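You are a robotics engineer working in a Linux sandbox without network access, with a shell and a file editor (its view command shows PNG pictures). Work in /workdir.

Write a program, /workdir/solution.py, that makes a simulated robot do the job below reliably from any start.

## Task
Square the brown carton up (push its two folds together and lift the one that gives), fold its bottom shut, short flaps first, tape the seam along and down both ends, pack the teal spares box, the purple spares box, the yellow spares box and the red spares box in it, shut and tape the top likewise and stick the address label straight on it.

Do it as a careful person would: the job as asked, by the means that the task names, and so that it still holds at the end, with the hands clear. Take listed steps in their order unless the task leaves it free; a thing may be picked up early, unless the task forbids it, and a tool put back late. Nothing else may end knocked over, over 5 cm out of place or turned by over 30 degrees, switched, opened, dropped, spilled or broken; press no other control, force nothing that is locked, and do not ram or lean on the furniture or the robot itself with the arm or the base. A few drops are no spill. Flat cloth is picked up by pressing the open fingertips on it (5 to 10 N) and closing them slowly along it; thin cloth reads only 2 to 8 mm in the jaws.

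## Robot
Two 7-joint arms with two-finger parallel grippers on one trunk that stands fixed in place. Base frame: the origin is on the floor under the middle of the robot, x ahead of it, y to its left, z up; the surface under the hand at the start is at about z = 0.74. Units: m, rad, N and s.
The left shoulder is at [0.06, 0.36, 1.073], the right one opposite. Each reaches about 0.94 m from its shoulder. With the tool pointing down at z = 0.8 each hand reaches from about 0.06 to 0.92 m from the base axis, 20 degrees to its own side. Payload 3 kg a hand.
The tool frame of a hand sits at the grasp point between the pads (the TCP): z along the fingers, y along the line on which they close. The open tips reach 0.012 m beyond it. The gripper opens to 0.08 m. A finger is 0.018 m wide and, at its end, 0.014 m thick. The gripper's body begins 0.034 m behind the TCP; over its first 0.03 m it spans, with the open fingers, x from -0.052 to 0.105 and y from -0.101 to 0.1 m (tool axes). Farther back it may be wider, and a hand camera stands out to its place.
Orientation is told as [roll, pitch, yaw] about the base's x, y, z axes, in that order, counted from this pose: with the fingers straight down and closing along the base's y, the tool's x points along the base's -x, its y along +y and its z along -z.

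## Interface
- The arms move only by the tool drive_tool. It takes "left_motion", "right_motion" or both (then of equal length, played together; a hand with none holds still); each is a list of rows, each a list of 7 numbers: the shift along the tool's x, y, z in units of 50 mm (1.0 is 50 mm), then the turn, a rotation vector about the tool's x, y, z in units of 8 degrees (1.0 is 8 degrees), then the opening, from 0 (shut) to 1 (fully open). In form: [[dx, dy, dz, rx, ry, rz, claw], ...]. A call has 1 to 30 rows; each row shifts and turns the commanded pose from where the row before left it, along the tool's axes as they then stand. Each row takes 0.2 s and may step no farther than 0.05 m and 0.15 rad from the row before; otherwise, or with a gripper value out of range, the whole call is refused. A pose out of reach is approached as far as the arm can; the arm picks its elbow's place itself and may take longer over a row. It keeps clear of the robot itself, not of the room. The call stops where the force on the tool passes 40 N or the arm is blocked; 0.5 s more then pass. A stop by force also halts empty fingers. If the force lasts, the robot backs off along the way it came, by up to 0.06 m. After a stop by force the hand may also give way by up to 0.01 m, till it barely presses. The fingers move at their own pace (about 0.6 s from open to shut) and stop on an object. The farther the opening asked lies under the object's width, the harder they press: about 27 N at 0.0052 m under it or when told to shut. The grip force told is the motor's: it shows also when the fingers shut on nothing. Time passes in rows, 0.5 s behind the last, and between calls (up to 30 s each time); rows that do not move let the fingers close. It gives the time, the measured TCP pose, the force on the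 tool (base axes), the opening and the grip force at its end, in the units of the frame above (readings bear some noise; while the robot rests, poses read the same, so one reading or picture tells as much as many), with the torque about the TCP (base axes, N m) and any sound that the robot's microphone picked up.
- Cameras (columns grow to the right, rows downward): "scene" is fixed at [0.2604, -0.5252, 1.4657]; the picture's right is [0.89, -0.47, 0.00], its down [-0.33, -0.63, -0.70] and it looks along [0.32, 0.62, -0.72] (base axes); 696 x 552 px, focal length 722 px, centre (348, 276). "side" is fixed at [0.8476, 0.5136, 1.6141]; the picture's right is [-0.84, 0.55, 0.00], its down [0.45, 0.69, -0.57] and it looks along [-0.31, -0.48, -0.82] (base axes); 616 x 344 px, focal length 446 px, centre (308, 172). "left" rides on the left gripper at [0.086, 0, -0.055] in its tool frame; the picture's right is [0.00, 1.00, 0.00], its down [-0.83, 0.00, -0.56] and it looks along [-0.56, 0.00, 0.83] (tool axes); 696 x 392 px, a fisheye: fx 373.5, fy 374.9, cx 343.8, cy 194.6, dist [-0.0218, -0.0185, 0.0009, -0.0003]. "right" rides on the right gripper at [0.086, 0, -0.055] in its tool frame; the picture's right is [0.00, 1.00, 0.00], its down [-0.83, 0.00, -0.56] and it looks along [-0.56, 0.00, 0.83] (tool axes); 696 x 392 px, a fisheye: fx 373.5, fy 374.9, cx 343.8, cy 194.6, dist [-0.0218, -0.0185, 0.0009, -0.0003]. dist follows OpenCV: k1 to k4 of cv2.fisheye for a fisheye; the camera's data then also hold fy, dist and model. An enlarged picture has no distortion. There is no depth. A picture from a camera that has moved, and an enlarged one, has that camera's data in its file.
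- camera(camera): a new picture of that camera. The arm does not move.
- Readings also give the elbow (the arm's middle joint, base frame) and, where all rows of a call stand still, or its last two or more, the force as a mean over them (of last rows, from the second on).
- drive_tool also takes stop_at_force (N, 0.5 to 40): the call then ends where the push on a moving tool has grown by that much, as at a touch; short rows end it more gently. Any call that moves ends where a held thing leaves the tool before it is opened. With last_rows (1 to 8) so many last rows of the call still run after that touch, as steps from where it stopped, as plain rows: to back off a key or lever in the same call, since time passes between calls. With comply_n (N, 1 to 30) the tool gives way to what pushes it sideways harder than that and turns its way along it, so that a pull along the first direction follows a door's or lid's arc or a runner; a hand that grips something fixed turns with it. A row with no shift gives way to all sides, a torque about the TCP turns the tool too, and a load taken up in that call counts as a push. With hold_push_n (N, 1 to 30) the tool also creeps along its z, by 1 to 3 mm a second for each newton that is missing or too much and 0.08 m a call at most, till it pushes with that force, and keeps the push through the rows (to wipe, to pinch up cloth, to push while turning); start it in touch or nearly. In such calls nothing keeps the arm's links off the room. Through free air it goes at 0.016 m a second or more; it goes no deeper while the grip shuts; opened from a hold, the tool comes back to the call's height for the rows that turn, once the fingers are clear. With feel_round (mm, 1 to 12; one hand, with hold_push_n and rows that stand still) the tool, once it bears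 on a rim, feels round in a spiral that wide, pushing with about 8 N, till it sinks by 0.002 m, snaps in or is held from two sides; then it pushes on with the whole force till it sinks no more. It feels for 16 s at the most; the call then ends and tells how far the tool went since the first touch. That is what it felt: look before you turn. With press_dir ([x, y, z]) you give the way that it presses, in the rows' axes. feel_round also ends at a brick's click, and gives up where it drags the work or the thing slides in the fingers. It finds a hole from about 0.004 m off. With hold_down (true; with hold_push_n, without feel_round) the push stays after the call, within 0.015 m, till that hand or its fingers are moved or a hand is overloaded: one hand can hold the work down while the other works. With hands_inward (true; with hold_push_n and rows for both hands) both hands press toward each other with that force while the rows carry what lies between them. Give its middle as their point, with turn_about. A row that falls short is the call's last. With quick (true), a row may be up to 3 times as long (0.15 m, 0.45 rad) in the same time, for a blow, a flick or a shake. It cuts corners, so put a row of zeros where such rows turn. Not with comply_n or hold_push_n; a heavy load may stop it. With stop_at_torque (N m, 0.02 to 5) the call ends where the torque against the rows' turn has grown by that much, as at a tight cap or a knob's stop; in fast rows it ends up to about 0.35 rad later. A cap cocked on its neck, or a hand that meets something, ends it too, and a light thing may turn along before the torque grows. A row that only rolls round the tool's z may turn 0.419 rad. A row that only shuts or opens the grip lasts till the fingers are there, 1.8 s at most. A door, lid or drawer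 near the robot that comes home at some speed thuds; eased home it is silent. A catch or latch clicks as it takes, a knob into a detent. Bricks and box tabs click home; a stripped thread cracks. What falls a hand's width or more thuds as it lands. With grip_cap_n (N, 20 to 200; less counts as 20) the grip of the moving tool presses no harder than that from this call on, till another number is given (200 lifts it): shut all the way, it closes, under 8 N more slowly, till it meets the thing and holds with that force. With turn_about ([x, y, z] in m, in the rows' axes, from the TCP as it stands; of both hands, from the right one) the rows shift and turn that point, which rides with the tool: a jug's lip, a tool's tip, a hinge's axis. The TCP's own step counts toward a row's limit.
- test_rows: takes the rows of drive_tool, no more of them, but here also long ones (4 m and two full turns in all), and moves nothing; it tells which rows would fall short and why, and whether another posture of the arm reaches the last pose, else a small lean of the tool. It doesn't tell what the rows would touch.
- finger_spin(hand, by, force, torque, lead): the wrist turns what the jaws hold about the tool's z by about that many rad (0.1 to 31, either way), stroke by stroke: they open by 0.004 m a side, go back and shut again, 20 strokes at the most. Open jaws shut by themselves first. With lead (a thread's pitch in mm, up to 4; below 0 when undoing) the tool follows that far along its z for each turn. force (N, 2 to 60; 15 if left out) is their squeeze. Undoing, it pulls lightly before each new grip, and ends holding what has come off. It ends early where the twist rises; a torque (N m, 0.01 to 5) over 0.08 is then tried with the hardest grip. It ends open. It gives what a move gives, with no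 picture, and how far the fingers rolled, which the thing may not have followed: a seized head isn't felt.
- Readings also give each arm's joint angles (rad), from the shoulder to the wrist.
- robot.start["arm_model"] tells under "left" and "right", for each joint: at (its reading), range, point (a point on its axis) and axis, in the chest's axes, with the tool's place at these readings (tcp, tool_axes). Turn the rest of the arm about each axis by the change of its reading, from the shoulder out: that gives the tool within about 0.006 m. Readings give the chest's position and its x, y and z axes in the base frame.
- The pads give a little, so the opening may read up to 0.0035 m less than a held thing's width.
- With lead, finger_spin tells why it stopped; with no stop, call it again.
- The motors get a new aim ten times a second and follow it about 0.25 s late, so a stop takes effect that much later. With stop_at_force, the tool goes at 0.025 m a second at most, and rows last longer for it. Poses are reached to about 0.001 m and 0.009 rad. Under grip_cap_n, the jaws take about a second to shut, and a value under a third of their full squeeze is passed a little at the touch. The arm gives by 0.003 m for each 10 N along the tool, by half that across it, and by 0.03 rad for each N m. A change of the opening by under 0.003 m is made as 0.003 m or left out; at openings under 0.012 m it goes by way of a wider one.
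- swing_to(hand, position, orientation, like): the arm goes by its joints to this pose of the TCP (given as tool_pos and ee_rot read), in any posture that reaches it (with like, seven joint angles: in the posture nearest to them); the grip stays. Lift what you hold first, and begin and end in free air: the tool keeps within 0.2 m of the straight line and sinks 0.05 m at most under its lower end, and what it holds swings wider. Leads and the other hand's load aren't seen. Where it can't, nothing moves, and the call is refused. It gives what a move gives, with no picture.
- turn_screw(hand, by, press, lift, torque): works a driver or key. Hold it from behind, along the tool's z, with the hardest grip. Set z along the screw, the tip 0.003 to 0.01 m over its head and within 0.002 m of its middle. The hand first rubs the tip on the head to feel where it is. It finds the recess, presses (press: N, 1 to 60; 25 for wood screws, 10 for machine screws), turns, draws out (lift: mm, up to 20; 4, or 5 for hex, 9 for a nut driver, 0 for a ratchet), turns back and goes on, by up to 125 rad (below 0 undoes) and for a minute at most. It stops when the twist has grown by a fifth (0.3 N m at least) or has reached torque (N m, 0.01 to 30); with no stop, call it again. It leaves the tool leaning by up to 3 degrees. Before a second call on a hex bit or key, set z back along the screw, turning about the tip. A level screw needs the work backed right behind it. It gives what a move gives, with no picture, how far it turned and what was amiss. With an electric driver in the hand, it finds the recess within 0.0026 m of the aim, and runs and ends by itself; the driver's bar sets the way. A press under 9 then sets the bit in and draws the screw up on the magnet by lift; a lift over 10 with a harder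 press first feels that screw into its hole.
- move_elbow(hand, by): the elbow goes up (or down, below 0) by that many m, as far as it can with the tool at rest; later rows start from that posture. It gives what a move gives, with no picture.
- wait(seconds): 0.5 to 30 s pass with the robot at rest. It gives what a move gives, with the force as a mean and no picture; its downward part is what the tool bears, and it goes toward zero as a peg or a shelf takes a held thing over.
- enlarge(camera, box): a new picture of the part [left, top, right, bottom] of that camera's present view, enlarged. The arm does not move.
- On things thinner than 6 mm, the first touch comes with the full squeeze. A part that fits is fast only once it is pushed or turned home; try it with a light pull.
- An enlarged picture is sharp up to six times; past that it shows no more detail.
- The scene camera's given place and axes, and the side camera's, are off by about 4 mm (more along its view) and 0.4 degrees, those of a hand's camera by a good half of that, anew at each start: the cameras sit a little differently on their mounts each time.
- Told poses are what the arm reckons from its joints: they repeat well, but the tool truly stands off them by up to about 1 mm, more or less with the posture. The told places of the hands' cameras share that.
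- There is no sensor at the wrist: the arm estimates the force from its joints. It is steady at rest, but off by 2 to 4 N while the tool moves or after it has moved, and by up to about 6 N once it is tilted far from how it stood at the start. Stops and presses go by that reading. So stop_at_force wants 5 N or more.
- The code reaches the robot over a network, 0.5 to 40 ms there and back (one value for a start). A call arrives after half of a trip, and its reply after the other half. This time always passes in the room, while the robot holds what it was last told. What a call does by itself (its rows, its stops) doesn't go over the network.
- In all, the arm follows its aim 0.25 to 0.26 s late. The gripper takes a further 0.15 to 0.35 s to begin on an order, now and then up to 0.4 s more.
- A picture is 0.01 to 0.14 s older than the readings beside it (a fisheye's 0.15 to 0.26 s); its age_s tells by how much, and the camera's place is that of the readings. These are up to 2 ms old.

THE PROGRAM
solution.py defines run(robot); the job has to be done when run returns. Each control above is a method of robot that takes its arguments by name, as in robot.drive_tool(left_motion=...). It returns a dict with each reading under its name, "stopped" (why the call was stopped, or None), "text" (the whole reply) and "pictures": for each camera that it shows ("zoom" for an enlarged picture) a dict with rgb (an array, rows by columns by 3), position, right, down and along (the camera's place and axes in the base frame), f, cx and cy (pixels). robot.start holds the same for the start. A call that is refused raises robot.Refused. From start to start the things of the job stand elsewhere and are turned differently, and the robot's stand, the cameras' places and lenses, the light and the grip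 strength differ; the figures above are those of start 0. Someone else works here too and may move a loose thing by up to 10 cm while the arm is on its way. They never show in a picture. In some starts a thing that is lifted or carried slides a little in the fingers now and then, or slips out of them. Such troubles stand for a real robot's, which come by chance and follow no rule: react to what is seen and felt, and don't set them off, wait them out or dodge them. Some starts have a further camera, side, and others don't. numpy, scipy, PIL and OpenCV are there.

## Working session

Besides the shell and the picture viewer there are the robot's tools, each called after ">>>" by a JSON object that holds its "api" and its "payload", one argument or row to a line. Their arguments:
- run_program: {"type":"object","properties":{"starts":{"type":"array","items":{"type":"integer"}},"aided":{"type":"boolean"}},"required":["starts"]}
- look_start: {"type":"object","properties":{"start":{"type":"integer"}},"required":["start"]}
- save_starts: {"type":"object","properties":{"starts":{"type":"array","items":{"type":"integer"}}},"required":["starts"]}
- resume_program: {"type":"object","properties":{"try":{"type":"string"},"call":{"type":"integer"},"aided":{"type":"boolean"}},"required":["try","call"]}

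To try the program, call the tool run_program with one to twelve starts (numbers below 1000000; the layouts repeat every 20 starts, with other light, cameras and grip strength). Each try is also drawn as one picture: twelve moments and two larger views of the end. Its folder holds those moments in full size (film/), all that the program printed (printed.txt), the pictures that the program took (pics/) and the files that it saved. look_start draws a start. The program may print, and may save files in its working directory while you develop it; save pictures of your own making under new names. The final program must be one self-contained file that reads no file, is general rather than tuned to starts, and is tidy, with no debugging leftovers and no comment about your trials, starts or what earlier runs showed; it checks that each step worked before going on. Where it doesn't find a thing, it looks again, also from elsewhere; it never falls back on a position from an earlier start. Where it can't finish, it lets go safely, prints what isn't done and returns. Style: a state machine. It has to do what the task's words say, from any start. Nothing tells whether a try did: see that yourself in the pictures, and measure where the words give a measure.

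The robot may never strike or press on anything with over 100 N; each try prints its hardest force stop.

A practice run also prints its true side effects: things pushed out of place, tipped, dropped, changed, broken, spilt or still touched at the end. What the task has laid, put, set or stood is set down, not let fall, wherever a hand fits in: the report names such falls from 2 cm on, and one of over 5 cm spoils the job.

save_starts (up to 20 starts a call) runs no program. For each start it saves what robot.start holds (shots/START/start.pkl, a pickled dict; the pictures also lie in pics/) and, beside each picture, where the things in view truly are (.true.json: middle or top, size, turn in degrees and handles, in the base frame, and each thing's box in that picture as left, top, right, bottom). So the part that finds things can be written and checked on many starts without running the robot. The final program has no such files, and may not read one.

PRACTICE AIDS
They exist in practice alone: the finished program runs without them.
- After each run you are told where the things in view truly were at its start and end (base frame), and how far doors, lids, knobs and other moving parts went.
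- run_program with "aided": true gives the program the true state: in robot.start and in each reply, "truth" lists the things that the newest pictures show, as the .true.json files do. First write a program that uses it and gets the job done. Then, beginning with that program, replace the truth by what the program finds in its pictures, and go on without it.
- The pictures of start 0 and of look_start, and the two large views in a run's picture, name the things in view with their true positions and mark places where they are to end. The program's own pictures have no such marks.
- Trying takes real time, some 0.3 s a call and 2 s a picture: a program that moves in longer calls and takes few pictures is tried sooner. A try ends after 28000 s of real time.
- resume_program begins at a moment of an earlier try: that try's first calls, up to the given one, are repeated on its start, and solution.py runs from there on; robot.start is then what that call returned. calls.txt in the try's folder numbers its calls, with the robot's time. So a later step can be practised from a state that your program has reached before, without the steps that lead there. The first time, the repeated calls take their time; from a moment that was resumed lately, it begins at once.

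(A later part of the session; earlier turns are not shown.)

```bash
cd /workdir && cat src/p3_things.py src/p4_poses.py
```

```text
# -------------------------------------------------------------------- things

HALF_LENGTH, HALF_WIDTH = 0.112, 0.082  # to the middle of the carton's boards
HALF_HEIGHT = 0.051                     # to the hinges of the long flaps
SHORT_DROP = 0.004                      # the short flaps are hinged this much lower
FLAP = 0.08
SKIN = 0.00175                          # half the thickness of the board
BOX_SIZES = {'teal': (0.075, 0.05, 0.04), 'purple': (0.07, 0.046, 0.042),
             'yellow': (0.048, 0.048, 0.032), 'red': (0.065, 0.04, 0.025)}
LABEL_LENGTH, LABEL_WIDTH = 0.114, 0.076
FEEDER_HEIGHT = 0.075
HANDLE = vec(-0.028, -0.017, 0.029)     # these four in the frame of the lying gun
ROLL = vec(0.037, 0.008, 0.029)
ROLLER = vec(0.141, -0.050, 0.029)
NOSE = vec(0.1535, -0.05, 0.0)
ROLLER_RADIUS = 0.0125


def lattice(x, y, z):
    return np.stack(np.meshgrid(x, y, z), -1).reshape(-1, 3)


def rim(x, y, z, count=3):
    """Points along the sides of a level rectangle with half sizes x and y."""
    corners = rectangle(-x, x, -y, y)
    steps = np.arange(count)[:, None, None] / count
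    return level((corners + steps * (np.roll(corners, 1, 0) - corners)).reshape(-1, 2), z)


class FlatCarton(Thing):
    """The carton as it comes; its folds lie at y = +-0.19."""

    yaws = np.arange(-60, 61, 3)
    blocks = [(-0.132, 0.132, -0.192, 0.192, 0.013)]
    middle = 0.0

    def parts(self):
        panels = [(0.0505, -0.192, 0.192, 0.008), (0.1313, -0.187, 0.027, 0.0135),
                  (0.13, 0.033, 0.187, 0.007), (0.1313, -0.027, 0.187, 0.005)]
        return [('brown', np.array([level(rectangle(-x, x, y0, y1), z)
                                    for x, y0, y1, z in panels]))]

    def marks(self):
        return [('brown', rim(0.122, 0.182, 0.01, 8))]


class Carton(Thing):
    """The squared carton, standing or lying with its working end towards the robot.

    Its further values are its skew and how far the four flaps of that end
    (two short, two long) are folded in. The other end is shut or stands open.
    """

    yaws = np.arange(-90, 90, 3)

    def __init__(self, frame, lying, shut, short=0.0, long=0.0, loose=10.0):
        self.lying, self.shut = lying, shut
        self.shape = [(0.0, 4.0)] + [(angle, loose) for angle in (short, short, long, long)]
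        super().__init__(*frame.origin[:2], frame.yaw)
        self.below = HALF_HEIGHT + (SKIN if shut else FLAP)
        self.middle = HALF_LENGTH + SKIN if lying else self.below
        above = HALF_HEIGHT + SKIN + FLAP * cos(min(short, long))
        x, y = HALF_LENGTH + SKIN, HALF_WIDTH + SKIN - FLAP * sin(min(long, 0))
        self.blocks = [(-above, self.below, -y, y, 2 * x) if lying
                       else (-x, x, -y, y, self.below + above)]

    @property
    def skew(self):
        return self.values[3]

    @property
    def flaps(self):
        return self.values[4:]

    @property
    def top(self):
        """The frame in the middle of the upper end, at the long flaps' hinges."""
        return self.frame.moved(z=self.middle + HALF_HEIGHT)

    def placed(self, points):
        if self.lying:
            points = points @ ry(-90).T
            points[..., 1] += (points[..., 2] + self.middle) * np.tan(np.radians(self.skew))
        else:
            points = points + points[..., 1:2] * vec(np.tan(np.radians(self.skew)), 0, 0)
        return points + self.middle * UP

    def parts(self):
        faces = []
        for k, out in enumerate((vec(1, 0, 0), vec(-1, 0, 0), vec(0, 1, 0), vec(0, -1, 0))):
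            away, half = (HALF_LENGTH, HALF_WIDTH) if k < 2 else (HALF_WIDTH, HALF_LENGTH)
            hinge, along = HALF_HEIGHT - SHORT_DROP * (k < 2), np.cross(UP, out)
            outer, wide, narrow = out * (away + SKIN), along * (half + SKIN), along * (half - 0.004)
            strips = [(outer - hinge * UP, 2 * hinge * UP, wide),
                      (outer + hinge * UP,
                       FLAP * (UP * cos(self.flaps[k]) - out * sin(self.flaps[k])), narrow)]
            if not self.shut:
                strips.append((outer - hinge * UP, -FLAP * UP, narrow))
            faces += [[a - w, a + w, a + run + w, a + run - w] for a, run, w in strips]
        if self.shut:
            faces.append(level(rectangle(-HALF_LENGTH, HALF_LENGTH, -HALF_WIDTH, HALF_WIDTH),
                               -HALF_HEIGHT))
        return [('brown', self.placed(np.array(faces)))]

    def marks(self):
        x, y = HALF_LENGTH - 0.004, HALF_WIDTH - 0.004
        heights = [0.006 - self.below, 0.0, HALF_HEIGHT - 0.006]
        if abs(self.flaps).max() < 20:
            heights.append(HALF_HEIGHT + FLAP - 0.015)
        return [('brown', self.placed(np.concatenate([rim(x, y, z, 2) for z in heights])))]


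class Box(Thing):
    """A spares box; its size is along x, y and z."""

    yaws = np.arange(-90, 90, 10)

    def __init__(self, colour, size):
        super().__init__()
        self.colour, self.size = colour, vec(*size)

    @property
    def blocks(self):
        x, y, z = self.size
        return [(-x / 2, x / 2, -y / 2, y / 2, z)]

    def stances(self):
        """The box lying on each of its faces."""
        x, y, z = BOX_SIZES[self.colour]
        return [Box(self.colour, size) for size in ((x, y, z), (x, z, y), (y, z, x))]

    def at(self, x, y, yaw):
        moved = Box(self.colour, self.size)
        moved.values[:] = moved.prior[:] = x, y, yaw
        return moved

    def parts(self):
        *sides, height = self.blocks[0]
        return [(self.colour, prism(rectangle(*sides), 0, height))]

    def marks(self):
        x, y, z = self.size
        return [(self.colour, rim(x / 2 - 0.005, y / 2 - 0.003, z - 0.004))]


class Label(Thing):
    """The label on its feeder; x points from its free end into the feeder."""

    yaws = np.arange(-180, 180, 6)
    blocks = [(-0.04, 0.086, -0.06, 0.06, FEEDER_HEIGHT),
              (-0.057, 0.0, -0.038, 0.038, FEEDER_HEIGHT)]

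    def parts(self):
        x, y = LABEL_LENGTH / 2, LABEL_WIDTH / 2
        return [('white', level(rectangle(-x, x, -y, y), FEEDER_HEIGHT)[None])]

    def marks(self):
        around = [(x, y) for x in (-0.01, 0.02, 0.05, 0.075) for y in (-0.048, 0.048)]
        around += [(0.072, y) for y in (-0.025, 0, 0.025)]
        return [('white', rim(0.051, 0.033, FEEDER_HEIGHT)),
                ('dark', level(np.array(around), FEEDER_HEIGHT))]


class Gun(Thing):
    """The tape gun on its side; x points from its handle to its roller."""

    yaws = np.arange(-180, 180, 5)
    blocks = [(-0.153, -0.02, -0.028, -0.006, 0.046), (-0.017, 0.091, -0.022, 0.038, 0.058),
              (0.007, 0.067, -0.046, 0.062, 0.058), (0.09, 0.154, -0.063, 0.0, 0.058)]

    def parts(self):
        y = HANDLE[1]
        return [('orange', prism(circle(ROLL, 0.054), 0.007, 0.0555)),
                ('red', level(circle(ROLL, 0.038), 0.0555)[None]),
                ('red', prism(rectangle(-0.1515, -0.022, y - 0.01, y + 0.01), 0.013, 0.045))]

    def marks(self):
        handle = np.c_[np.linspace(-0.145, -0.035, 8), np.full(8, HANDLE[1])]
        return [('orange', level(circle(ROLL, 0.046, 10), 0.055)),
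                ('red', level(circle(ROLL, 0.028, 6), 0.055)), ('red', level(handle, 0.04))]


class Leaflet(Thing):
    """The leaflet that leans back behind the work; its foot lies along y."""

    yaws = np.arange(-30, 31, 3)
    blocks = [(0.51 * (z - 0.033), 0.25, -0.21, 0.21, z) for z in np.linspace(0.033, 0.265, 8)]

    @staticmethod
    def on_sheet(points):
        return np.c_[points[:, 0] * sin(27), points[:, 1], points[:, 0] * cos(27)]

    def parts(self):
        return [('white', self.on_sheet(rectangle(0, 0.297, -0.21, 0.21))[None])]

    def marks(self):
        along = np.linspace(-0.2, 0.2, 11)
        sides = np.array([(0.035, -1), (0.035, 1), (0.07, -1), (0.07, 1)])
        return [('white', self.on_sheet(np.r_[np.c_[0 * along + 0.008, along], sides * (1, 0.203)])),
                ('dim', self.on_sheet(np.r_[np.c_[0 * along - 0.012, along], sides * (1, 0.222)]))]


class Wall(Thing):
    """The wall to the left of the table, with a margin."""

    blocks = [(-1.0, 2.0, -0.028, 1.0, 1.0)]

    def measure(self, views):
        """Its foot is where the views grow lighter most steeply."""
        along, across = np.arange(0.42, 0.6, 0.01), np.arange(0.48, 0.8, 0.004)
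        points = lattice(along, across, [TABLE]).reshape(len(across), -1, 3)
        light = sum(np.median(sample(view.light, view.project(points)), axis=1) for view in views)
        self.values[1] = across[2 + np.argmax(light[4:] - light[:-4])]


def tape_shows(views, top):
    """True if tape covers the seam from both sides, all along and down both ends."""
    wall, across = HALF_LENGTH + SKIN, top.R[:, 1]
    stations = [(top(x), UP) for x in np.linspace(-0.1, 0.1, 9)]
    stations += [(top(s * wall, 0, -down), s * top.R[:, 0])
                 for s in (1, -1) for down in (0.015, 0.024, 0.033)]

    def contrast(view, point, s):
        bands = point + s * np.linspace((0.004, 0.036), (0.013, 0.055), 5)[..., None] * across
        tape, board = np.median(sample(view.saturation, view.project(bands)), axis=0)
        return abs(tape - board)

    def faces(view, point, normal):
        sight = view.picture['position'] - point
        return sight @ normal > 0.25 * np.linalg.norm(sight)

    return all(any(contrast(view, point, s) > 0.07 for view in views if faces(view, point, normal))
               for point, normal in stations for s in (1, -1))


def area_inside(view, carton, box):
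    """How much of a box's colour a view from above shows in the open carton."""
    points = lattice(np.arange(-0.1, 0.101, 0.004), np.arange(-0.072, 0.073, 0.004), [0.06])
    return np.nansum(share([view], box.colour, carton.frame.to_base(points))) * 0.004 ** 2


class Held(Thing):
    """A thing in a hand.

    Its values tell how it has slid along the tool's axes, turned about the
    tool's y, and sprung about its z.
    """

    def __init__(self, thing, hand, grasp, width):
        super().__init__()
        self.values, self.prior = np.zeros((2, 5))
        self.spread = vec(0.005, 0.001, 0.005, 10, 3)
        self.thing, self.hand, self.grasp, self.width = thing, hand, grasp, width
        self.pose = grasp[:2]
        self.shapes = [(colour, (thing.frame.to_base(faces) - grasp.p) @ grasp.R)
                       for colour, faces in thing.parts()]

    @property
    def frame(self):
        return self

    def to_base(self, points):
        in_tool = points @ (ry(self.values[3]) @ rz(self.values[4])).T + self.values[:3]
        return in_tool @ self.pose[1].T + self.pose[0]

    def parts(self):
        return self.shapes

    def corrected(self, goal):
        """The goal that holds the thing as goal would, had it not slid."""
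        x, _, z, turn, _ = self.values
        R = goal.R @ ry(-turn)
        return Goal(goal.p - R @ vec(x, 0, z), R, 0.0)
# ------------------------------------------------------------ room for a hand

HAND_BODY = np.concatenate([
    lattice((-0.022, 0, 0.022), np.linspace(-0.101, 0.101, 11), (-0.034, -0.07, -0.105)),
    lattice((-0.052, -0.035, 0.035), (-0.03, 0, 0.03), (-0.036, -0.07, -0.105)),
    lattice((0.06, 0.085, 0.11), (-0.015, 0.015), (-0.043, -0.081)),
    *[level(circle(vec(0, 0), 0.048, 10), z) for z in (-0.13, -0.16, -0.19, -0.22, -0.25)]])


def hand_points(goals):
    """Points on a hand's surface at each of these goals."""
    clouds = []
    for p, R, grip in goals:
        fingers = [(x, s * (grip * OPENING / 2 + y), z) for x in (-0.009, 0.009) for s in (1, -1)
                   for y, z in ((0, TIP), (0.014, TIP), (0.018, -0.008), (0.026, -0.025))]
        clouds.append(np.concatenate([HAND_BODY, fingers]) @ R.T + p)
    return np.concatenate(clouds)


def body_points(thing):
    """Points that fill a thing's lower part."""
    return thing.frame.to_base(np.concatenate([
        lattice(np.linspace(x0, x1, int((x1 - x0) / 0.02) + 2),
                np.linspace(y0, y1, int((y1 - y0) / 0.02) + 2), [0.005, min(height, 0.08)])
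        for x0, x1, y0, y1, height in thing.blocks]))


def clearance(points, things):
    """The least distance from the points to the things; below 0 inside one."""
    least = 1.0
    for thing in things:
        local = thing.frame.to_local(points)
        for x0, x1, y0, y1, height in thing.blocks:
            outside = np.maximum(vec(x0, y0, -1) - local, local - vec(x1, y1, height))
            distance = np.linalg.norm(np.maximum(outside, 0), axis=1)
            least = min(least, (distance + np.minimum(outside.max(axis=1), 0)).min())
    return least


def swept(pairs):
    return hand_points([goal for pair in pairs for goal in pair])


# --------------------------------------------------------- poses of the hands

FINGER_EDGE = vec(0.009, 0.0, TIP)      # the fingertips' edge on the camera's side


def pair(goal_of, *args):
    """The goals of both hands; goal_of takes +1 for the left one, -1 for the right."""
    return goal_of(1, *args), goal_of(-1, *args)


def leaning(s, lean, twist):
    """Tool axes leaning out to side s; twist 90 has the camera inside, -90 outside."""
    return rx(-s * lean) @ rz(s * twist) @ DOWN


def on_fold(s, flat, angle, roll, corner, sink):
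    """Fingertips on a fold, with the walls opened to angle and the long one raised by roll."""
    own, other = (roll, angle - roll) if s > 0 else (angle - roll, roll)
    length, under = (0.22, 0.002) if s > 0 else (0.16, 0.007 + sink)
    squeeze = np.interp(angle, [2, 8, 20, 40, 70], [0.013, 0.011, 0.004, 0.002, 0.001])
    R = flat.R @ leaning(s, np.clip(other - 28, 0, 52), -s * 90)
    y = corner + s * (length * cos(own) + 2 * SKIN * sin(max(own, other)) - squeeze)
    z = 2 * SKIN * max(cos(own), cos(other)) + length * sin(own)
    return Goal(flat(0, y, z) - R @ (FINGER_EDGE * (-s, 1, 1) - under * UP), R, 0.6)


OVERBEND = 135                          # the creases give only when bent well past square
LYING_CORNER = 0.09


def squaring_approach(flat):
    def beside(s, gap, height):
        goal = on_fold(s, flat, 2, 0, -0.03, 0)
        return goal._replace(p=goal.p + flat.R @ vec(0, s * (0.013 + gap), height))
    return [pair(beside, *place) for place in ((0.008, 0.12), (0.008, 0.03), (0.004, 0.0))]


def squaring_arc(flat, angles):
    return [pair(on_fold, flat, angle, np.interp(angle, [16, 60, 180], [0, 30, 90]),
                 np.interp(angle, [40, 70, 130], [-0.03, -0.005, LYING_CORNER]),
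                 np.interp(angle, [60, OVERBEND], [0, 0.003])) for angle in angles]


def squaring_lay_down(flat):
    pairs = []
    for u in np.linspace(0, 1, 26)[1:]:
        angle = np.interp(u, [0, 0.4, 1], [OVERBEND, 108, 93])
        short = np.interp(u, [0, 0.4, 1], [OVERBEND / 2, 45, 12])
        pairs.append(pair(on_fold, flat, angle, angle - short, LYING_CORNER, 0.003))
    return pairs


def squaring_release(flat):
    left, right = squaring_lay_down(flat)[-1]
    return [(left._replace(p=flat(0, y, z) - left.R @ (FINGER_EDGE * (-1, 1, 1))),
             right._replace(p=right.p + flat.R @ vec(0, -away, up)))
            for y, z, away, up in ((0.082, 0.2225, 0.04, 0.0), (0.1, 0.226, 0.04, 0.01),
                                   (0.11, 0.25, 0.04, 0.08))]


def squaring_sweep(flat):
    pairs = (squaring_approach(flat) + squaring_arc(flat, np.linspace(2, OVERBEND, 14))
             + squaring_lay_down(flat)[::4] + squaring_release(flat))
    return swept(pairs)


def over_side(s, carton):
    """Halfway between fingers down and a hold on the carton's side."""
    return Goal(carton.frame(0, s * 0.17, carton.middle + 0.2),
                carton.frame.R @ leaning(s, 30, 60), 1.0)


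def on_side(s, top, gap, above=0.0):
    """Fingertips from above on a long wall, a little under its upper edge."""
    R = top.R @ leaning(s, 33, -90)
    return Goal(top(0, s * (HALF_WIDTH + SKIN + gap), above - 0.03) - R @ (FINGER_EDGE * (-1, 1, 1)), R, 1.0)


class Turn:
    """A quarter turn of the carton between both hands, near side up."""

    def __init__(self, grip, swing, slope=12.0, late=0.0):
        self.grip = grip                # the fingertips' x and z from the walls' middle
        self.swing, self.slope = swing, slope
        self.late = late                # the share of the turn that keeps the first yaw

    def hold(self, s, middle, yaw, turned, gap, swing=None):
        axes = rz(yaw) @ ry(turned)
        R = axes @ ry(self.swing if swing is None else swing) @ leaning(s, 90 - self.slope, 90)
        tips = middle + axes @ vec(self.grip[0], s * (HALF_WIDTH + SKIN + gap), self.grip[1])
        return Goal(tips - R @ FINGER_EDGE, R, 1.0)

    def at(self, carton, turned, gap, above=0.0, swing=None):
        middle = carton.frame(z=carton.middle + above)
        return pair(self.hold, middle, carton.frame.yaw, turned, gap, swing)

    def carry(self, start, end, gap):
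        pairs = []
        for u in np.linspace(0, 1, 19):
            middle = start.frame() + u * (end.frame() - start.frame())
            middle[2] += 0.012 + end.middle * sin(90 * u) + start.middle * cos(90 * u)
            yaw = np.interp(u, [self.late, 1], [start.frame.yaw, end.frame.yaw])
            pairs.append(pair(self.hold, middle, yaw, 90 * u, gap))
        return pairs

    def sweep(self, start, end):
        """Points of all the room that the hands and the carton need."""
        pairs = [self.at(start, 0, 0.025), *self.carry(start, end, 0)[::3], self.at(end, 90, 0.025)]
        return np.concatenate([swept(pairs), body_points(start), body_points(end)])


STAND_UP = Turn((-0.005, 0.025), -50)
LAY_DOWN = Turn((-0.045, 0.0), -35)
SET_UPRIGHT = Turn((-0.035, 0.045), -90, slope=15, late=0.6)


def on_flap(hinge, out, angle, radius, R, face, gap, grip):
    """Fingertips on a flap folded in by angle; face +1 is its outer face, -1 its inner."""
    along = UP * cos(angle) - out * sin(angle)
    normal = face * (out * cos(angle) + UP * sin(angle))
    stand = 0.009 * abs(normal @ R[:, 0]) + (0.014 + grip * OPENING / 2) * abs(normal @ R[:, 1])
    return Goal(hinge + radius * along + (SKIN + stand + gap) * normal - TIP * R[:, 2], R, grip)


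def on_short_flap(s, top, angle, gap=0.0, above=0.0):
    R = top.R @ (ry(4) @ rz(-123) if s > 0 else ry(-10) @ rz(57)) @ DOWN
    radius = np.interp(angle, [0, 90, 130, 160], [0.06, 0.05, 0.04, 0.036])
    return on_flap(top(s * HALF_LENGTH, 0, above - SHORT_DROP), top.R @ vec(s, 0, 0),
                   angle, radius, R, 1, gap, 0.0)


def on_long_flap(s, top, angle, gap=0.0, above=0.0):
    R = top.R @ leaning(s, np.interp(angle, [0, 90], [35, 28]), -90)
    radius = np.interp(angle, [-20, 0, 90], [0.065, 0.058, 0.05])
    return on_flap(top(0, s * HALF_WIDTH, above), top.R @ vec(0, s, 0),
                   angle, radius, R, 1, gap, 1.0)


def in_long_flap(s, top, angle, gap=0.0, above=0.0):
    return on_flap(top(0, s * HALF_WIDTH, above), top.R @ vec(0, s, 0),
                   angle, 0.06, top.R @ leaning(s, 15, -90), -1, gap, 1.0)


def grip_depth(box, packing):
    """The tall boxes go in first and are taken at the top, as the hand cannot go deeper."""
    return 0.002 if packing and box.size[2] > 0.035 else 0.007


def box_grasps(box, packing):
    """Goals that hold a box; for packing, across its width and off its middle."""
    for quarter in range(4):
        yaw = box.frame.yaw + 90 * quarter
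        length, width = box.size[quarter % 2], box.size[1 - quarter % 2]
        if abs(wrap(yaw - easy_yaw('left', box.frame()))) > 155 or width > (length if packing else 0.071):
            continue
        spare = length / 2 - 0.01
        choices = ([(PACKING_TILT, min(spare, 0.054 - length / 2))] if packing
                   else product((0, -20, 20, 40), (0, 0.7 * spare, -0.7 * spare)))
        for tilt, back in choices:
            place = box.frame(z=box.size[2] - grip_depth(box, packing)) - back * rz(yaw)[:, 0]
            yield Goal(place, rz(yaw) @ ry(tilt) @ DOWN, min(1.0, (width + 0.018) / OPENING))


PACKING_TILT = 6


def backed(goal, distance):
    return goal._replace(p=goal.p - distance * goal.R[:, 2])


def carried(goal, before, after):
    """The goal that holds a thing at its new place as goal held it at the old."""
    turn = after.frame.R @ before.frame.R.T
    return Goal(after.frame() + turn @ (goal.p - before.frame()), turn @ goal.R, goal.grip)


def box_presses(box, shift):
    """Goals that press the shut fingertips on a box's top, far back so that it does not tip."""
    behind = -np.sign(np.round(box.frame.R.T @ shift, 3)) * (box.size / 2 - 0.004)
    for tilt, yaw in product((0, 25, -25), (0, 45, -45, 90, -90)):
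        R = rz(yaw) @ ry(tilt) @ DOWN
        tips = box.frame(*behind[:2], box.size[2] - 0.002 + 0.009 * sin(abs(tilt)))
        yield Goal(tips - TIP * R[:, 2], R, 0.0)


def flat_places(flat):
    """Places for the flat carton at which both wrists can square it, the nearest first."""
    yaw = np.clip(flat.yaw, -4, 12)
    shifts = sorted(product((0, -0.03, 0.03), np.arange(0, -0.15, -0.01)), key=np.linalg.norm)
    return [Frame(*(flat.origin[:2] + shift), yaw) for shift in shifts]


def on_flat(flat):
    """The goal that presses the fingertips on the flat carton's middle."""
    return Goal(flat(0, 0, 0.004 + TIP), flat.R @ DOWN, 1.0)


def within_reach(box):
    return 0.43 < box.values[0] < 0.78 and box.values[1] > 0


def left_arm_points(goals):
    """Points on the left hand and on the underside of its wrist at each of these goals."""
    clouds = [hand_points(goals)]
    for goal in goals:
        joint, axis = backed(goal, 0.21).p, goal.R[:, 2]
        inward = np.cross(axis, np.cross(vec(0.2, 0.33, 1.3) - joint, axis))
        for distance in (0.02, 0.09, 0.16):
            middle = joint + distance * inward / np.linalg.norm(inward)
            clouds += [level(circle(middle, radius, 8), middle[2] - drop)
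                       for radius, drop in ((0.09, 0.02), (0.05, 0.065))]
    return np.concatenate(clouds)


def best_grasp(box, packing, obstacles):
    """The grasp that keeps best clear of the obstacles, or None."""
    best, best_score = None, -np.inf
    for goal in box_grasps(box, packing):
        points = left_arm_points([backed(goal, distance) for distance in (0, 0.03, 0.07, 0.13)])
        lifted = body_points(box) + UP * 0.005 - 0.045 * goal.R[:, 2]
        room = min(clearance(points, obstacles), clearance(lifted, obstacles) + 0.004,
                   points[:, 2].min() - TABLE)
        score = (min(room, 0.015) - 0.004 * np.hypot(*goal.R[:2, 2])
                 - 0.1 * np.linalg.norm((goal.p - box.frame())[:2])
                 - 0.00002 * abs(twist('left', goal) + 60))
        if room > 0.004 and score > best_score:
            best, best_score = goal, score
    return best


GUN_HEIGHT = 1.15                       # of the TCP: the hanging gun clears the carton
GUN_ALOFT = Goal(vec(0.54, -0.4, 1.09), rz(-50) @ ry(60) @ DOWN, 0.0)   # between table and carton


def on_handle(gun, ahead=0.0, above=0.0, grip=0.7):
    return Goal(gun.frame(*(HANDLE + (ahead, 0, above))), gun.frame.R @ DOWN, grip)


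def tipped(gun, pitch, above):
    """The goal that holds the gun tipped up, with its nose that far above the table.

    The wrist swings outward as the gun tips, so a far gun is drawn nearer meanwhile.
    """
    R = gun.frame.R @ ry(pitch)
    nearer = max(gun.values[0] - 0.6, 0) * sin(pitch) / sin(65)
    height = TABLE + above + (R @ (HANDLE - NOSE))[2]
    return Goal(at_height(gun.frame(*(HANDLE - (nearer, 0, 0))), height), R @ DOWN, 0.0)


def lifting(thing, grasp):
    """The way off the table. The gun leaves it hanging, or it would turn in the fingers."""
    if isinstance(thing, Gun):
        return [tipped(thing, pitch, 0.002) for pitch in range(0, 51, 10)] + [tipped(thing, 65, 0.05)]
    return [backed(grasp, distance)._replace(grip=0.0) for distance in (0.0, 0.025, 0.06)]


def gun_at(top, x, z, slant, y=0.0):
    """The goal that puts the held gun's roller over the seam; slant 0 has the gun hanging."""
    ahead, up = top.R @ vec(sin(slant), 0, -cos(slant)), top.R @ vec(cos(slant), 0, sin(slant))
    arm = ROLLER - HANDLE
    return Goal(top(x, y, z) - arm[0] * ahead - arm[1] * up,
                np.stack([-ahead, up, -np.cross(ahead, up)], 1), 0.0)


def on_seam(top, above):
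    """The left hand's fingertips on both long flaps."""
    return Goal(top(-0.03, 0, TIP + above), top.R @ ry(-10) @ DOWN, 0.7)


def beside_seam(top, above):
    """The left hand's fingertips on the left flap, with the hand leaning clear of the gun."""
    R = top.R @ leaning(1, 34, -90)
    return Goal(top(0, 0.067, above) - R @ FINGER_EDGE, R, 1.0)


def gun_points(goal):
    """Points of the hand and of the gun in it."""
    outline = np.concatenate([level(circle(ROLL, 0.055), z) for z in (0, 0.058)])
    return np.concatenate([hand_points([goal]), (outline - HANDLE) @ (goal.R @ DOWN).T + goal.p])


def pinching(yaw, steep):
    """Tool axes that point along yaw, steep below level, and close over and under."""
    return rz(yaw) @ ry(steep - 90) @ rz(-90) @ DOWN


def label_pinch(label):
    """The way onto the label's free end: the lower finger slips under it and lifts it."""
    R = pinching(label.frame.yaw, 60)
    end, ahead = label.frame(-LABEL_LENGTH / 2, 0, FEEDER_HEIGHT), label.frame.R[:, 0]
    under = end + 0.004 * ahead - 0.011 * UP + 0.022 * (ahead * sin(60) + UP * cos(60))
    under = under - TIP * R[:, 2]
    places = (under - 0.006 * ahead - 0.05 * R[:, 2], under - 0.006 * ahead, under,
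              end + 0.042 * ahead - 0.034 * R[:, 2] + 0.003 * UP)
    return [Goal(place, R, 0.55) for place in places]
```

```bash
cd /workdir && sed -n 1,400p src/p5_job.py
```

```text
# ------------------------------------------------------------------- the job

FOUND = 0.55                            # the share of an outline that has to be seen
SURE = 0.75                             # the share that spares a search
LONG_ANGLES = (-14, 5, 25, 50, 88)      # at which a long flap is looked for
ROOM = 0.006                            # the least gap between a hand and a thing
USUAL_PLACE = Frame(0.535, -0.09, 27)   # where both arms reach all round the carton
TAPE_LEG = 0.042                        # how far the tape goes down each end
PILE_LIMIT = 0.09                       # higher boxes would keep the flaps from shutting
LABEL_OFFSET = 0.039                    # the label's middle lies this far beside the seam
STEPS = ('square the carton up', 'fold its bottom shut', 'tape its bottom', 'pack the boxes',
         'fold its top shut', 'tape its top', 'stick the label on')
MOST_VISITS = {'clear': 18, 'pack': 7, 'tape': 6}   # without progress; 5 for the other states


class Job:
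    """The state machine: each state is a method that returns the next one."""

    def __init__(self, robot):
        self.robot = robot
        self.arms = Arms(robot)
        self.eyes = {hand: Eye() for hand in HANDS}
        self.carton, self.label = FlatCarton(), Label()
        self.leaflet, self.wall, self.gun = Leaflet(), Wall(), Gun()
        self.boxes = [Box(colour, size) for colour, size in BOX_SIZES.items()]
        self.place = USUAL_PLACE
        self.gun_place = None           # where the gun is put down
        self.parked = 0.0               # how far that is to the right of where it belongs
        self.piles = {-1: 0.0, 1: 0.0}  # the heights of the boxes in each half of the carton
        self.held = None
        self.done = 0                   # how many of the STEPS
        self.visits = Counter()

    def run(self):
        state = self.survey
        while state:
            name = state.__name__
            visit = name, self.done // 3, len(self.boxes)
            self.visits[visit] += 1
            if self.visits[visit] > MOST_VISITS.get(name, 5):
                break
            try:
                state = state()
                self.arms.rest(*HANDS)
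            except (Trouble, self.robot.Refused) as trouble:
                print(f'{name}: {trouble}')
                if not self.let_go():
                    break
        if self.done < len(STEPS):
            print('Not done:', ', '.join(STEPS[self.done:]))

    def let_go(self):
        """Put down what is held and take both hands away; False if that fails."""
        arms = self.arms
        for attempt in range(4):
            try:
                arms.settle(*HANDS)
                if self.held and arms.width(self.held.hand) < 0.005:
                    self.held.thing.dropped, self.held = True, None
                if attempt % 2 == 0:
                    if arms.way_back:
                        arms.move(**arms.way_back, step=0.01, hold=3)
                    arms.move(**{hand: backed(Goal(*arms.aim[hand]), 0.025) for hand in HANDS
                                 if not (self.held and self.held.hand == hand)}, step=0.01)
                if self.held:
                    self.put_down(self.gun_place if self.held.thing is self.gun else self.held.thing)
                arms.rest(*HANDS)
                return True
            except (Trouble, self.robot.Refused) as trouble:
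                print(f'letting go: {trouble}')
        return False

    # ---- looking

    def shoot(self, *hands):
        return [View(self.robot.camera(camera=hand)['pictures'][hand], self.eyes[hand],
                     self.arms.pose(hand), self.arms.width(hand)) for hand in hands]

    def look(self, **goals):
        self.arms.travel(**{hand: unstretched(hand, goal) for hand, goal in goals.items()}, hold=1)
        return self.shoot(*goals)

    def overview(self, yaw=0):
        views = []
        for ahead, tilt in ((-0.06, 2), (0.13, 20)):
            views += self.look(**{
                hand: viewpoint(Frame(0.55, s * 0.26, yaw)(ahead), 0.53 / cos(tilt), yaw, tilt)
                for hand, s in SIDE.items()})
        return views

    def find(self, thing, views):
        """Fit a thing where it was, else search near there, then everywhere; True if found."""
        if isinstance(thing, Box) and thing.dropped:
            found = [box for box in thing.stances() if self.find(box, views)]
            if found:
                vars(thing).update(vars(max(found, key=lambda box: box.support)))
            return bool(found)
        before = thing.values.copy()
        for radius in (0, 0.13, 3):
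            allowed = around(before, radius)
            if isinstance(thing, Box):
                allowed &= ~around(self.gun.frame(*ROLL), 0.07) & ~around(self.gun.frame(-0.09), 0.08)
            if allowed.any():
                thing.search(views, allowed)
            fit([thing], views)
            if thing.support > (FOUND if radius and not thing.dropped else SURE):
                return True
        thing.values[:] = thing.prior[:] = before
        return False

    def still_there(self, thing, views):
        """Refine a thing's place from close by; True if it has not been moved."""
        before = thing.values.copy()
        fit([thing], views, reaches=(12, 6, 6))
        shift = thing.values - before
        return thing.support > FOUND and np.hypot(*shift[:2]) < 0.008 and abs(shift[2]) < 6

    def locate(self, *things):
        """Find things on the table, looking from other sides for those that are missed."""
        for yaw in (0, 70, -70):
            views = self.overview(yaw)
            things = [thing for thing in things if not self.find(thing, views)]
            if not things:
                return
        raise Trouble('not found: ' + ', '.join(type(thing).__name__ for thing in things))

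    def look_at_carton(self, *guesses):
        """See which of the guesses the carton is, where it is, and how its flaps stand."""
        views, frame = [], self.carton.frame
        for swing in (35, -25):
            views += self.look(**{
                hand: viewpoint(frame(z=guesses[0].middle), 0.45, frame.yaw - s * 90 - swing, 32)
                for hand, s in SIDE.items()})
            found = [guess for guess in guesses if self.find(guess, views)]
            if found:
                self.carton = carton = max(found, key=lambda guess: guess.support)
                if isinstance(carton, Carton) and not carton.lying:
                    for k, angles in ((6, LONG_ANGLES), (7, LONG_ANGLES), (4, (0, 88)), (5, (0, 88))):
                        try_values(carton, views, k, angles, margin=200)
                    fit([carton], views)
                return carton
        raise Trouble('the carton is not as it should be')

    def look_at_flaps(self, *angles):
        """Look at the standing carton, whose flaps should have one of these (short, long) angles."""
        frame, shut = self.carton.frame, self.carton.shut
        return self.look_at_carton(*(Carton(frame, False, shut, *pair) for pair in angles))

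    def come_to_carton(self, left, right):
        """Travel to goals near the carton, and see that it is still there."""
        self.arms.travel(left, right, hold=1)
        if not self.still_there(copy.deepcopy(self.carton), self.shoot(*HANDS)):
            raise Trouble('the carton has moved')

    # ---- picking and placing

    def reach_down(self, hand, grasp):
        arms = self.arms
        arms.settle(hand)
        arms.go(hand, backed(grasp, 0.07))
        if arms.go(hand, grasp, step=0.01, hold=1, touch=12):
            raise Trouble('the fingers met something on the way down')

    def pick_up(self, hand, thing, grasp, width):
        """Shut the fingers on a thing of that width and lift it."""
        arms = self.arms
        arms.go(hand, grasp._replace(grip=0.0), hold=4)
        if not width - 0.005 < arms.width(hand) < width + 0.003:
            arms.go(hand, [grasp, grasp], hold=3)
            raise Trouble(f'the {hand} hand did not get hold of the thing')
        self.held = Held(thing, hand, grasp, width)
        self.check_hold()
        arms.go(hand, lifting(thing, grasp), step=0.015, turn=5.0)

    def check_hold(self, *views):
        """See that the held thing is still there, and how it has slid in the fingers."""
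        held = self.held
        if self.arms.width(held.hand) < 0.005:
            raise Trouble(f'the {held.hand} hand has lost what it held')
        views = [*views, *self.shoot(held.hand)]
        before, held.pose = held.values.copy(), self.arms.pose(held.hand)
        held.spread[0] = 0.0001 if held.thing is self.gun and len(views) == 1 else 0.005
        for turn in (0, 20, -20, 40, -40):
            held.values[:] = held.prior[:] = before + (0, 0, 0, turn, 0)
            fit([held], views, reaches=(24, 12, 6, 3))
            if held.support > FOUND:
                return
        held.values[:] = before

    def put_down(self, place):
        """Set the held thing down so that it lies like place, a thing of its kind."""
        arms, held = self.arms, self.held
        grasp = carried(held.grasp, held.thing, place)
        way = lifting(place, grasp)[::-1]
        above = way[0]._replace(p=way[0].p + 0.03 * UP)
        here = arms.aim[held.hand][0]
        if held.thing is not self.gun:
            arms.travel(left=above, hold=1)
        elif np.hypot(*(here - above.p)[:2]) > 0.16:
            arms.go('right', [Goal(at_height(here, GUN_HEIGHT)), GUN_ALOFT, above], hold=1)
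        else:
            arms.go('right', above, hold=1)
        self.check_hold()
        arms.go(held.hand, [held.corrected(goal) for goal in way[:-1]], step=0.015, turn=5.0)
        arms.go(held.hand, held.corrected(grasp), step=0.005, hold=2, touch=12)
        arms.go(held.hand, Goal(grip=grasp.grip), hold=3)
        self.held = None
        held.thing.values[:] = held.thing.prior[:] = place.values
        held.thing.dropped = False
        arms.go(held.hand, backed(Goal(*arms.aim[held.hand]), 0.08), step=0.02)

    def take_box(self, box, packing, obstacles):
        """Take a box with the left hand, after a last look at it."""
        for last in (False, True):
            grasp = best_grasp(box, packing, obstacles)
            if grasp is None:
                raise Trouble(f'no room for the hand at the {box.colour} box')
            if last:
                break
            if not self.still_there(box, self.look(left=backed(grasp, 0.13)._replace(grip=1.0))):
                raise Trouble(f'the {box.colour} box has moved')
        if np.trace(grasp.R.T @ self.arms.aim['left'][1]) < 2.9:
            self.arms.travel(left=backed(grasp, 0.13))
        across = abs(box.frame.R.T @ grasp.R[:, 1])
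        self.reach_down('left', grasp)
        self.pick_up('left', box, grasp, box.size[across.argmax()])

    def take_gun(self):
        """Take the gun with a finger against its roll, which keeps it from prying the jaws open."""
        arms, gun = self.arms, self.gun
        views = self.look(right=viewpoint(gun.frame(-0.02), 0.3, gun.frame.yaw + 90, 8))
        if not self.still_there(gun, views):
            self.locate(gun)
            raise Trouble('the tape gun has moved')
        if not self.still_there(gun, views + self.look(right=on_handle(gun, -0.012, 0.2, 1.0))):
            raise Trouble('the tape gun has moved')
        if not gun.dropped:
            self.gun_place = Gun(*gun.values)
        self.reach_down('right', on_handle(gun, -0.012))
        arms.go('right', Goal(grip=0.34), hold=3)
        arms.go('right', on_handle(gun, 0.005, grip=0.34), step=0.004, hold=1)
        gun.values[:2] = gun.frame(0.005)[:2]
        self.pick_up('right', gun, on_handle(gun), 0.023)

    def shift_gun(self, distance):
        """Set the gun down that much further to the right."""
        self.take_gun()
        self.gun_place.values[1] -= distance
        self.parked += distance
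        self.put_down(self.gun_place)

    # ---- making room

    def fixed(self):
        return [self.label, self.leaflet, self.wall]

    def others(self, box):
        return [*self.fixed(), self.gun, *(other for other in self.boxes if other is not box)]

    def stages(self, place):
        """The carton at a working place: on its open top, on its side and upright."""
        return (Carton(place, lying=False, shut=False),
                Carton(Frame(*place.origin[:2], 8), lying=True, shut=True),
                Carton(place, lying=False, shut=True, long=-15))

    def work_sweep(self, place):
        """Points of the room that the work at a place needs once the carton stands."""
        inverted, lying, upright = self.stages(place)
        taping = gun_at(upright.top, HALF_LENGTH + 0.03, -TAPE_LEG, -8)
        return np.concatenate([LAY_DOWN.sweep(inverted, lying), SET_UPRIGHT.sweep(lying, upright),
                               gun_points(taping), hand_points([beside_seam(upright.top, 0)])])

    def choose_place(self):
        """The working place nearest to the usual one that keeps clear of the fixed things."""
        def merit(shift):
            place = Frame(*(USUAL_PLACE.origin[:2] + shift), USUAL_PLACE.yaw)
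            room = min(clearance(self.work_sweep(place), self.fixed()),
                       clearance(hand_points(label_pinch(self.label)), self.stages(place)[2:]))
            return min(room, 0.015) - 0.05 * np.hypot(*shift), *place.origin[:2]
        _, x, y = max(map(merit, product((0, -0.025, -0.05), np.arange(-0.08, 0.03, 0.02))))
        return Frame(x, y, USUAL_PLACE.yaw)

    def opening_sweep(self, flat):
        """Points of the room that squaring the carton and standing it up need."""
        standing = STAND_UP.sweep(Carton(flat, lying=True, shut=False), self.stages(self.place)[0])
        return np.concatenate([squaring_sweep(flat), standing,
                               body_points(FlatCarton(*flat.origin[:2], flat.yaw))])

    def make_room(self, points):
        """Move the gun or one box out of the way; False if all is clear already."""
        upright = self.stages(self.place)[2]
        if clearance(points, [self.gun]) < ROOM / 2:
            self.park_gun(points)
            return True
        awkward = [box for box in self.boxes if clearance(points, [box]) < ROOM / 2
                   or best_grasp(box, True, [upright, *self.others(box)]) is None]
        if not awkward:
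            return False
        nearness = {box: np.linalg.norm(box.frame() - awkward[0].frame()) for box in self.boxes}
        for box in awkward + sorted(self.boxes, key=nearness.get):
            if self.shift_box(box, points, upright) or box in awkward and self.drag_box(box):
                return True
        raise Trouble('there is no room for the boxes')

    def park_gun(self, points):
        for distance in np.arange(0.02, 0.15, 0.01):
            if clearance(points, [Gun(*(self.gun.values - vec(0, distance, 0)))]) > 2 * ROOM:
                break
        self.shift_gun(distance)

    def shift_box(self, box, points, upright):
        """Set a box down where it is out of the way and easy to pack, if that can be."""
        obstacles = [self.carton, *self.others(box)]
        grasp = best_grasp(box, False, obstacles)
        if grasp is None:
            return False
        spots = sorted(product(np.arange(0.45, 0.73, 0.03), np.arange(0.17, 0.55, 0.03), (0, -90)),
                       key=lambda spot: np.hypot(*(spot[:2] - box.values[:2])) - spot[2] / 3000)
        others = [other for other in self.boxes if other is not box]
        easy = [other for other in others if best_grasp(other, True, [upright, *self.others(other)])]
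        for x, y, yaw in spots:
            moved = box.at(x, y, yaw + box.frame.yaw - twist('left', grasp))
            if (clearance(body_points(moved), obstacles) > 0.025
                    and clearance(points, [moved]) > 2 * ROOM
                    and clearance(left_arm_points([carried(grasp, box, moved)]), obstacles) > ROOM
                    and best_grasp(moved, True, [upright, *self.others(box)])
                    and all(best_grasp(other, True, [upright, moved, *self.others(other)])
                            for other in easy)):
                self.take_box(box, False, obstacles)
                self.put_down(moved)
                return True
        return False

    def drag_box(self, box):
        """Draw a box that cannot be gripped out into the open, if that can be."""
        obstacles = [self.carton, *self.others(box)]
        least = min(clearance(body_points(box), obstacles) - 0.001, ROOM)
        for distance, heading in product((0.035, 0.06), (0, 180, 45, -45, 135, -135, 90, -90)):
            shift = box.frame.R @ rz(heading) @ vec(distance, 0, 0)
            moved = box.at(*(box.values[:2] + shift[:2]), box.frame.yaw)
            way = np.concatenate([body_points(box) + u * shift for u in (0.1, 0.3, 0.6)])
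            if (clearance(way, obstacles) < least or not within_reach(moved)
                    or clearance(body_points(moved), obstacles) < 0.02
                    or best_grasp(moved, False, obstacles) is None):
                continue
            for start in box_presses(box, shift):
                end = carried(start, box, moved)
                if clearance(left_arm_points([start, backed(start, 0.05), end]), obstacles) > ROOM:
                    self.drag('left', start, end)
                    return True
        return False

    def drag(self, hand, start, end):
        """Press the fingertips on a thing at start and draw it along to end."""
        arms = self.arms
        arms.travel(**{hand: backed(start, 0.05)})
        arms.go(hand, backed(start, 0.008), step=0.01, hold=1)
        arms.go(hand, [start, end], step=0.004, turn=1.0, hold=1)
        arms.go(hand, backed(end, 0.05), step=0.02)

    # ---- states

    def survey(self):
        """Find all things, and learn from several views how the cameras sit."""
        things = [self.carton, self.label, self.leaflet, self.gun, *self.boxes]
        views = self.overview()
        self.wall.measure(views[::2])
        for thing in things:
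            self.find(thing, views)
        for yaw in (-75, 85):
            views += self.look(left=viewpoint(vec(0.58, 0.22, TABLE), 0.38, yaw, 10),
                               right=viewpoint(vec(0.58, -0.3, TABLE), 0.38, yaw, 10))
        missed = [thing for thing in things if not self.find(thing, views)]
        seen = [thing for thing in things if thing not in missed + [self.leaflet]]
        fit(seen, views, self.eyes.values(), (10, 6, 4, 3))
        fit([self.leaflet], views)
        if missed:
            self.locate(*missed)
        self.place = self.choose_place()
        return self.clear

    def clear(self):
        """Make room round the flat carton and at the working place, and draw it straight."""
        self.locate(self.carton, self.gun, *self.boxes)
        flat = target = self.carton.frame
        if not -8 < flat.yaw < 16 or clearance(self.opening_sweep(flat), self.fixed()) < ROOM:
            target = next((place for place in flat_places(flat)
                           if clearance(self.opening_sweep(place), self.fixed()) > 2 * ROOM), flat)
        midway = FlatCarton(*(flat.origin + target.origin)[:2] / 2, (flat.yaw + target.yaw) / 2)
        if self.make_room(np.concatenate([body_points(midway), self.opening_sweep(target),
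                                          self.work_sweep(self.place)])):
            return self.clear
        if target is not flat:
            self.drag('right', on_flat(flat), on_flat(target))
            return self.clear
        return self.square

    def square(self):
        """Push the two folds together, lift the one that gives, and bend it past square."""
        arms = self.arms
```

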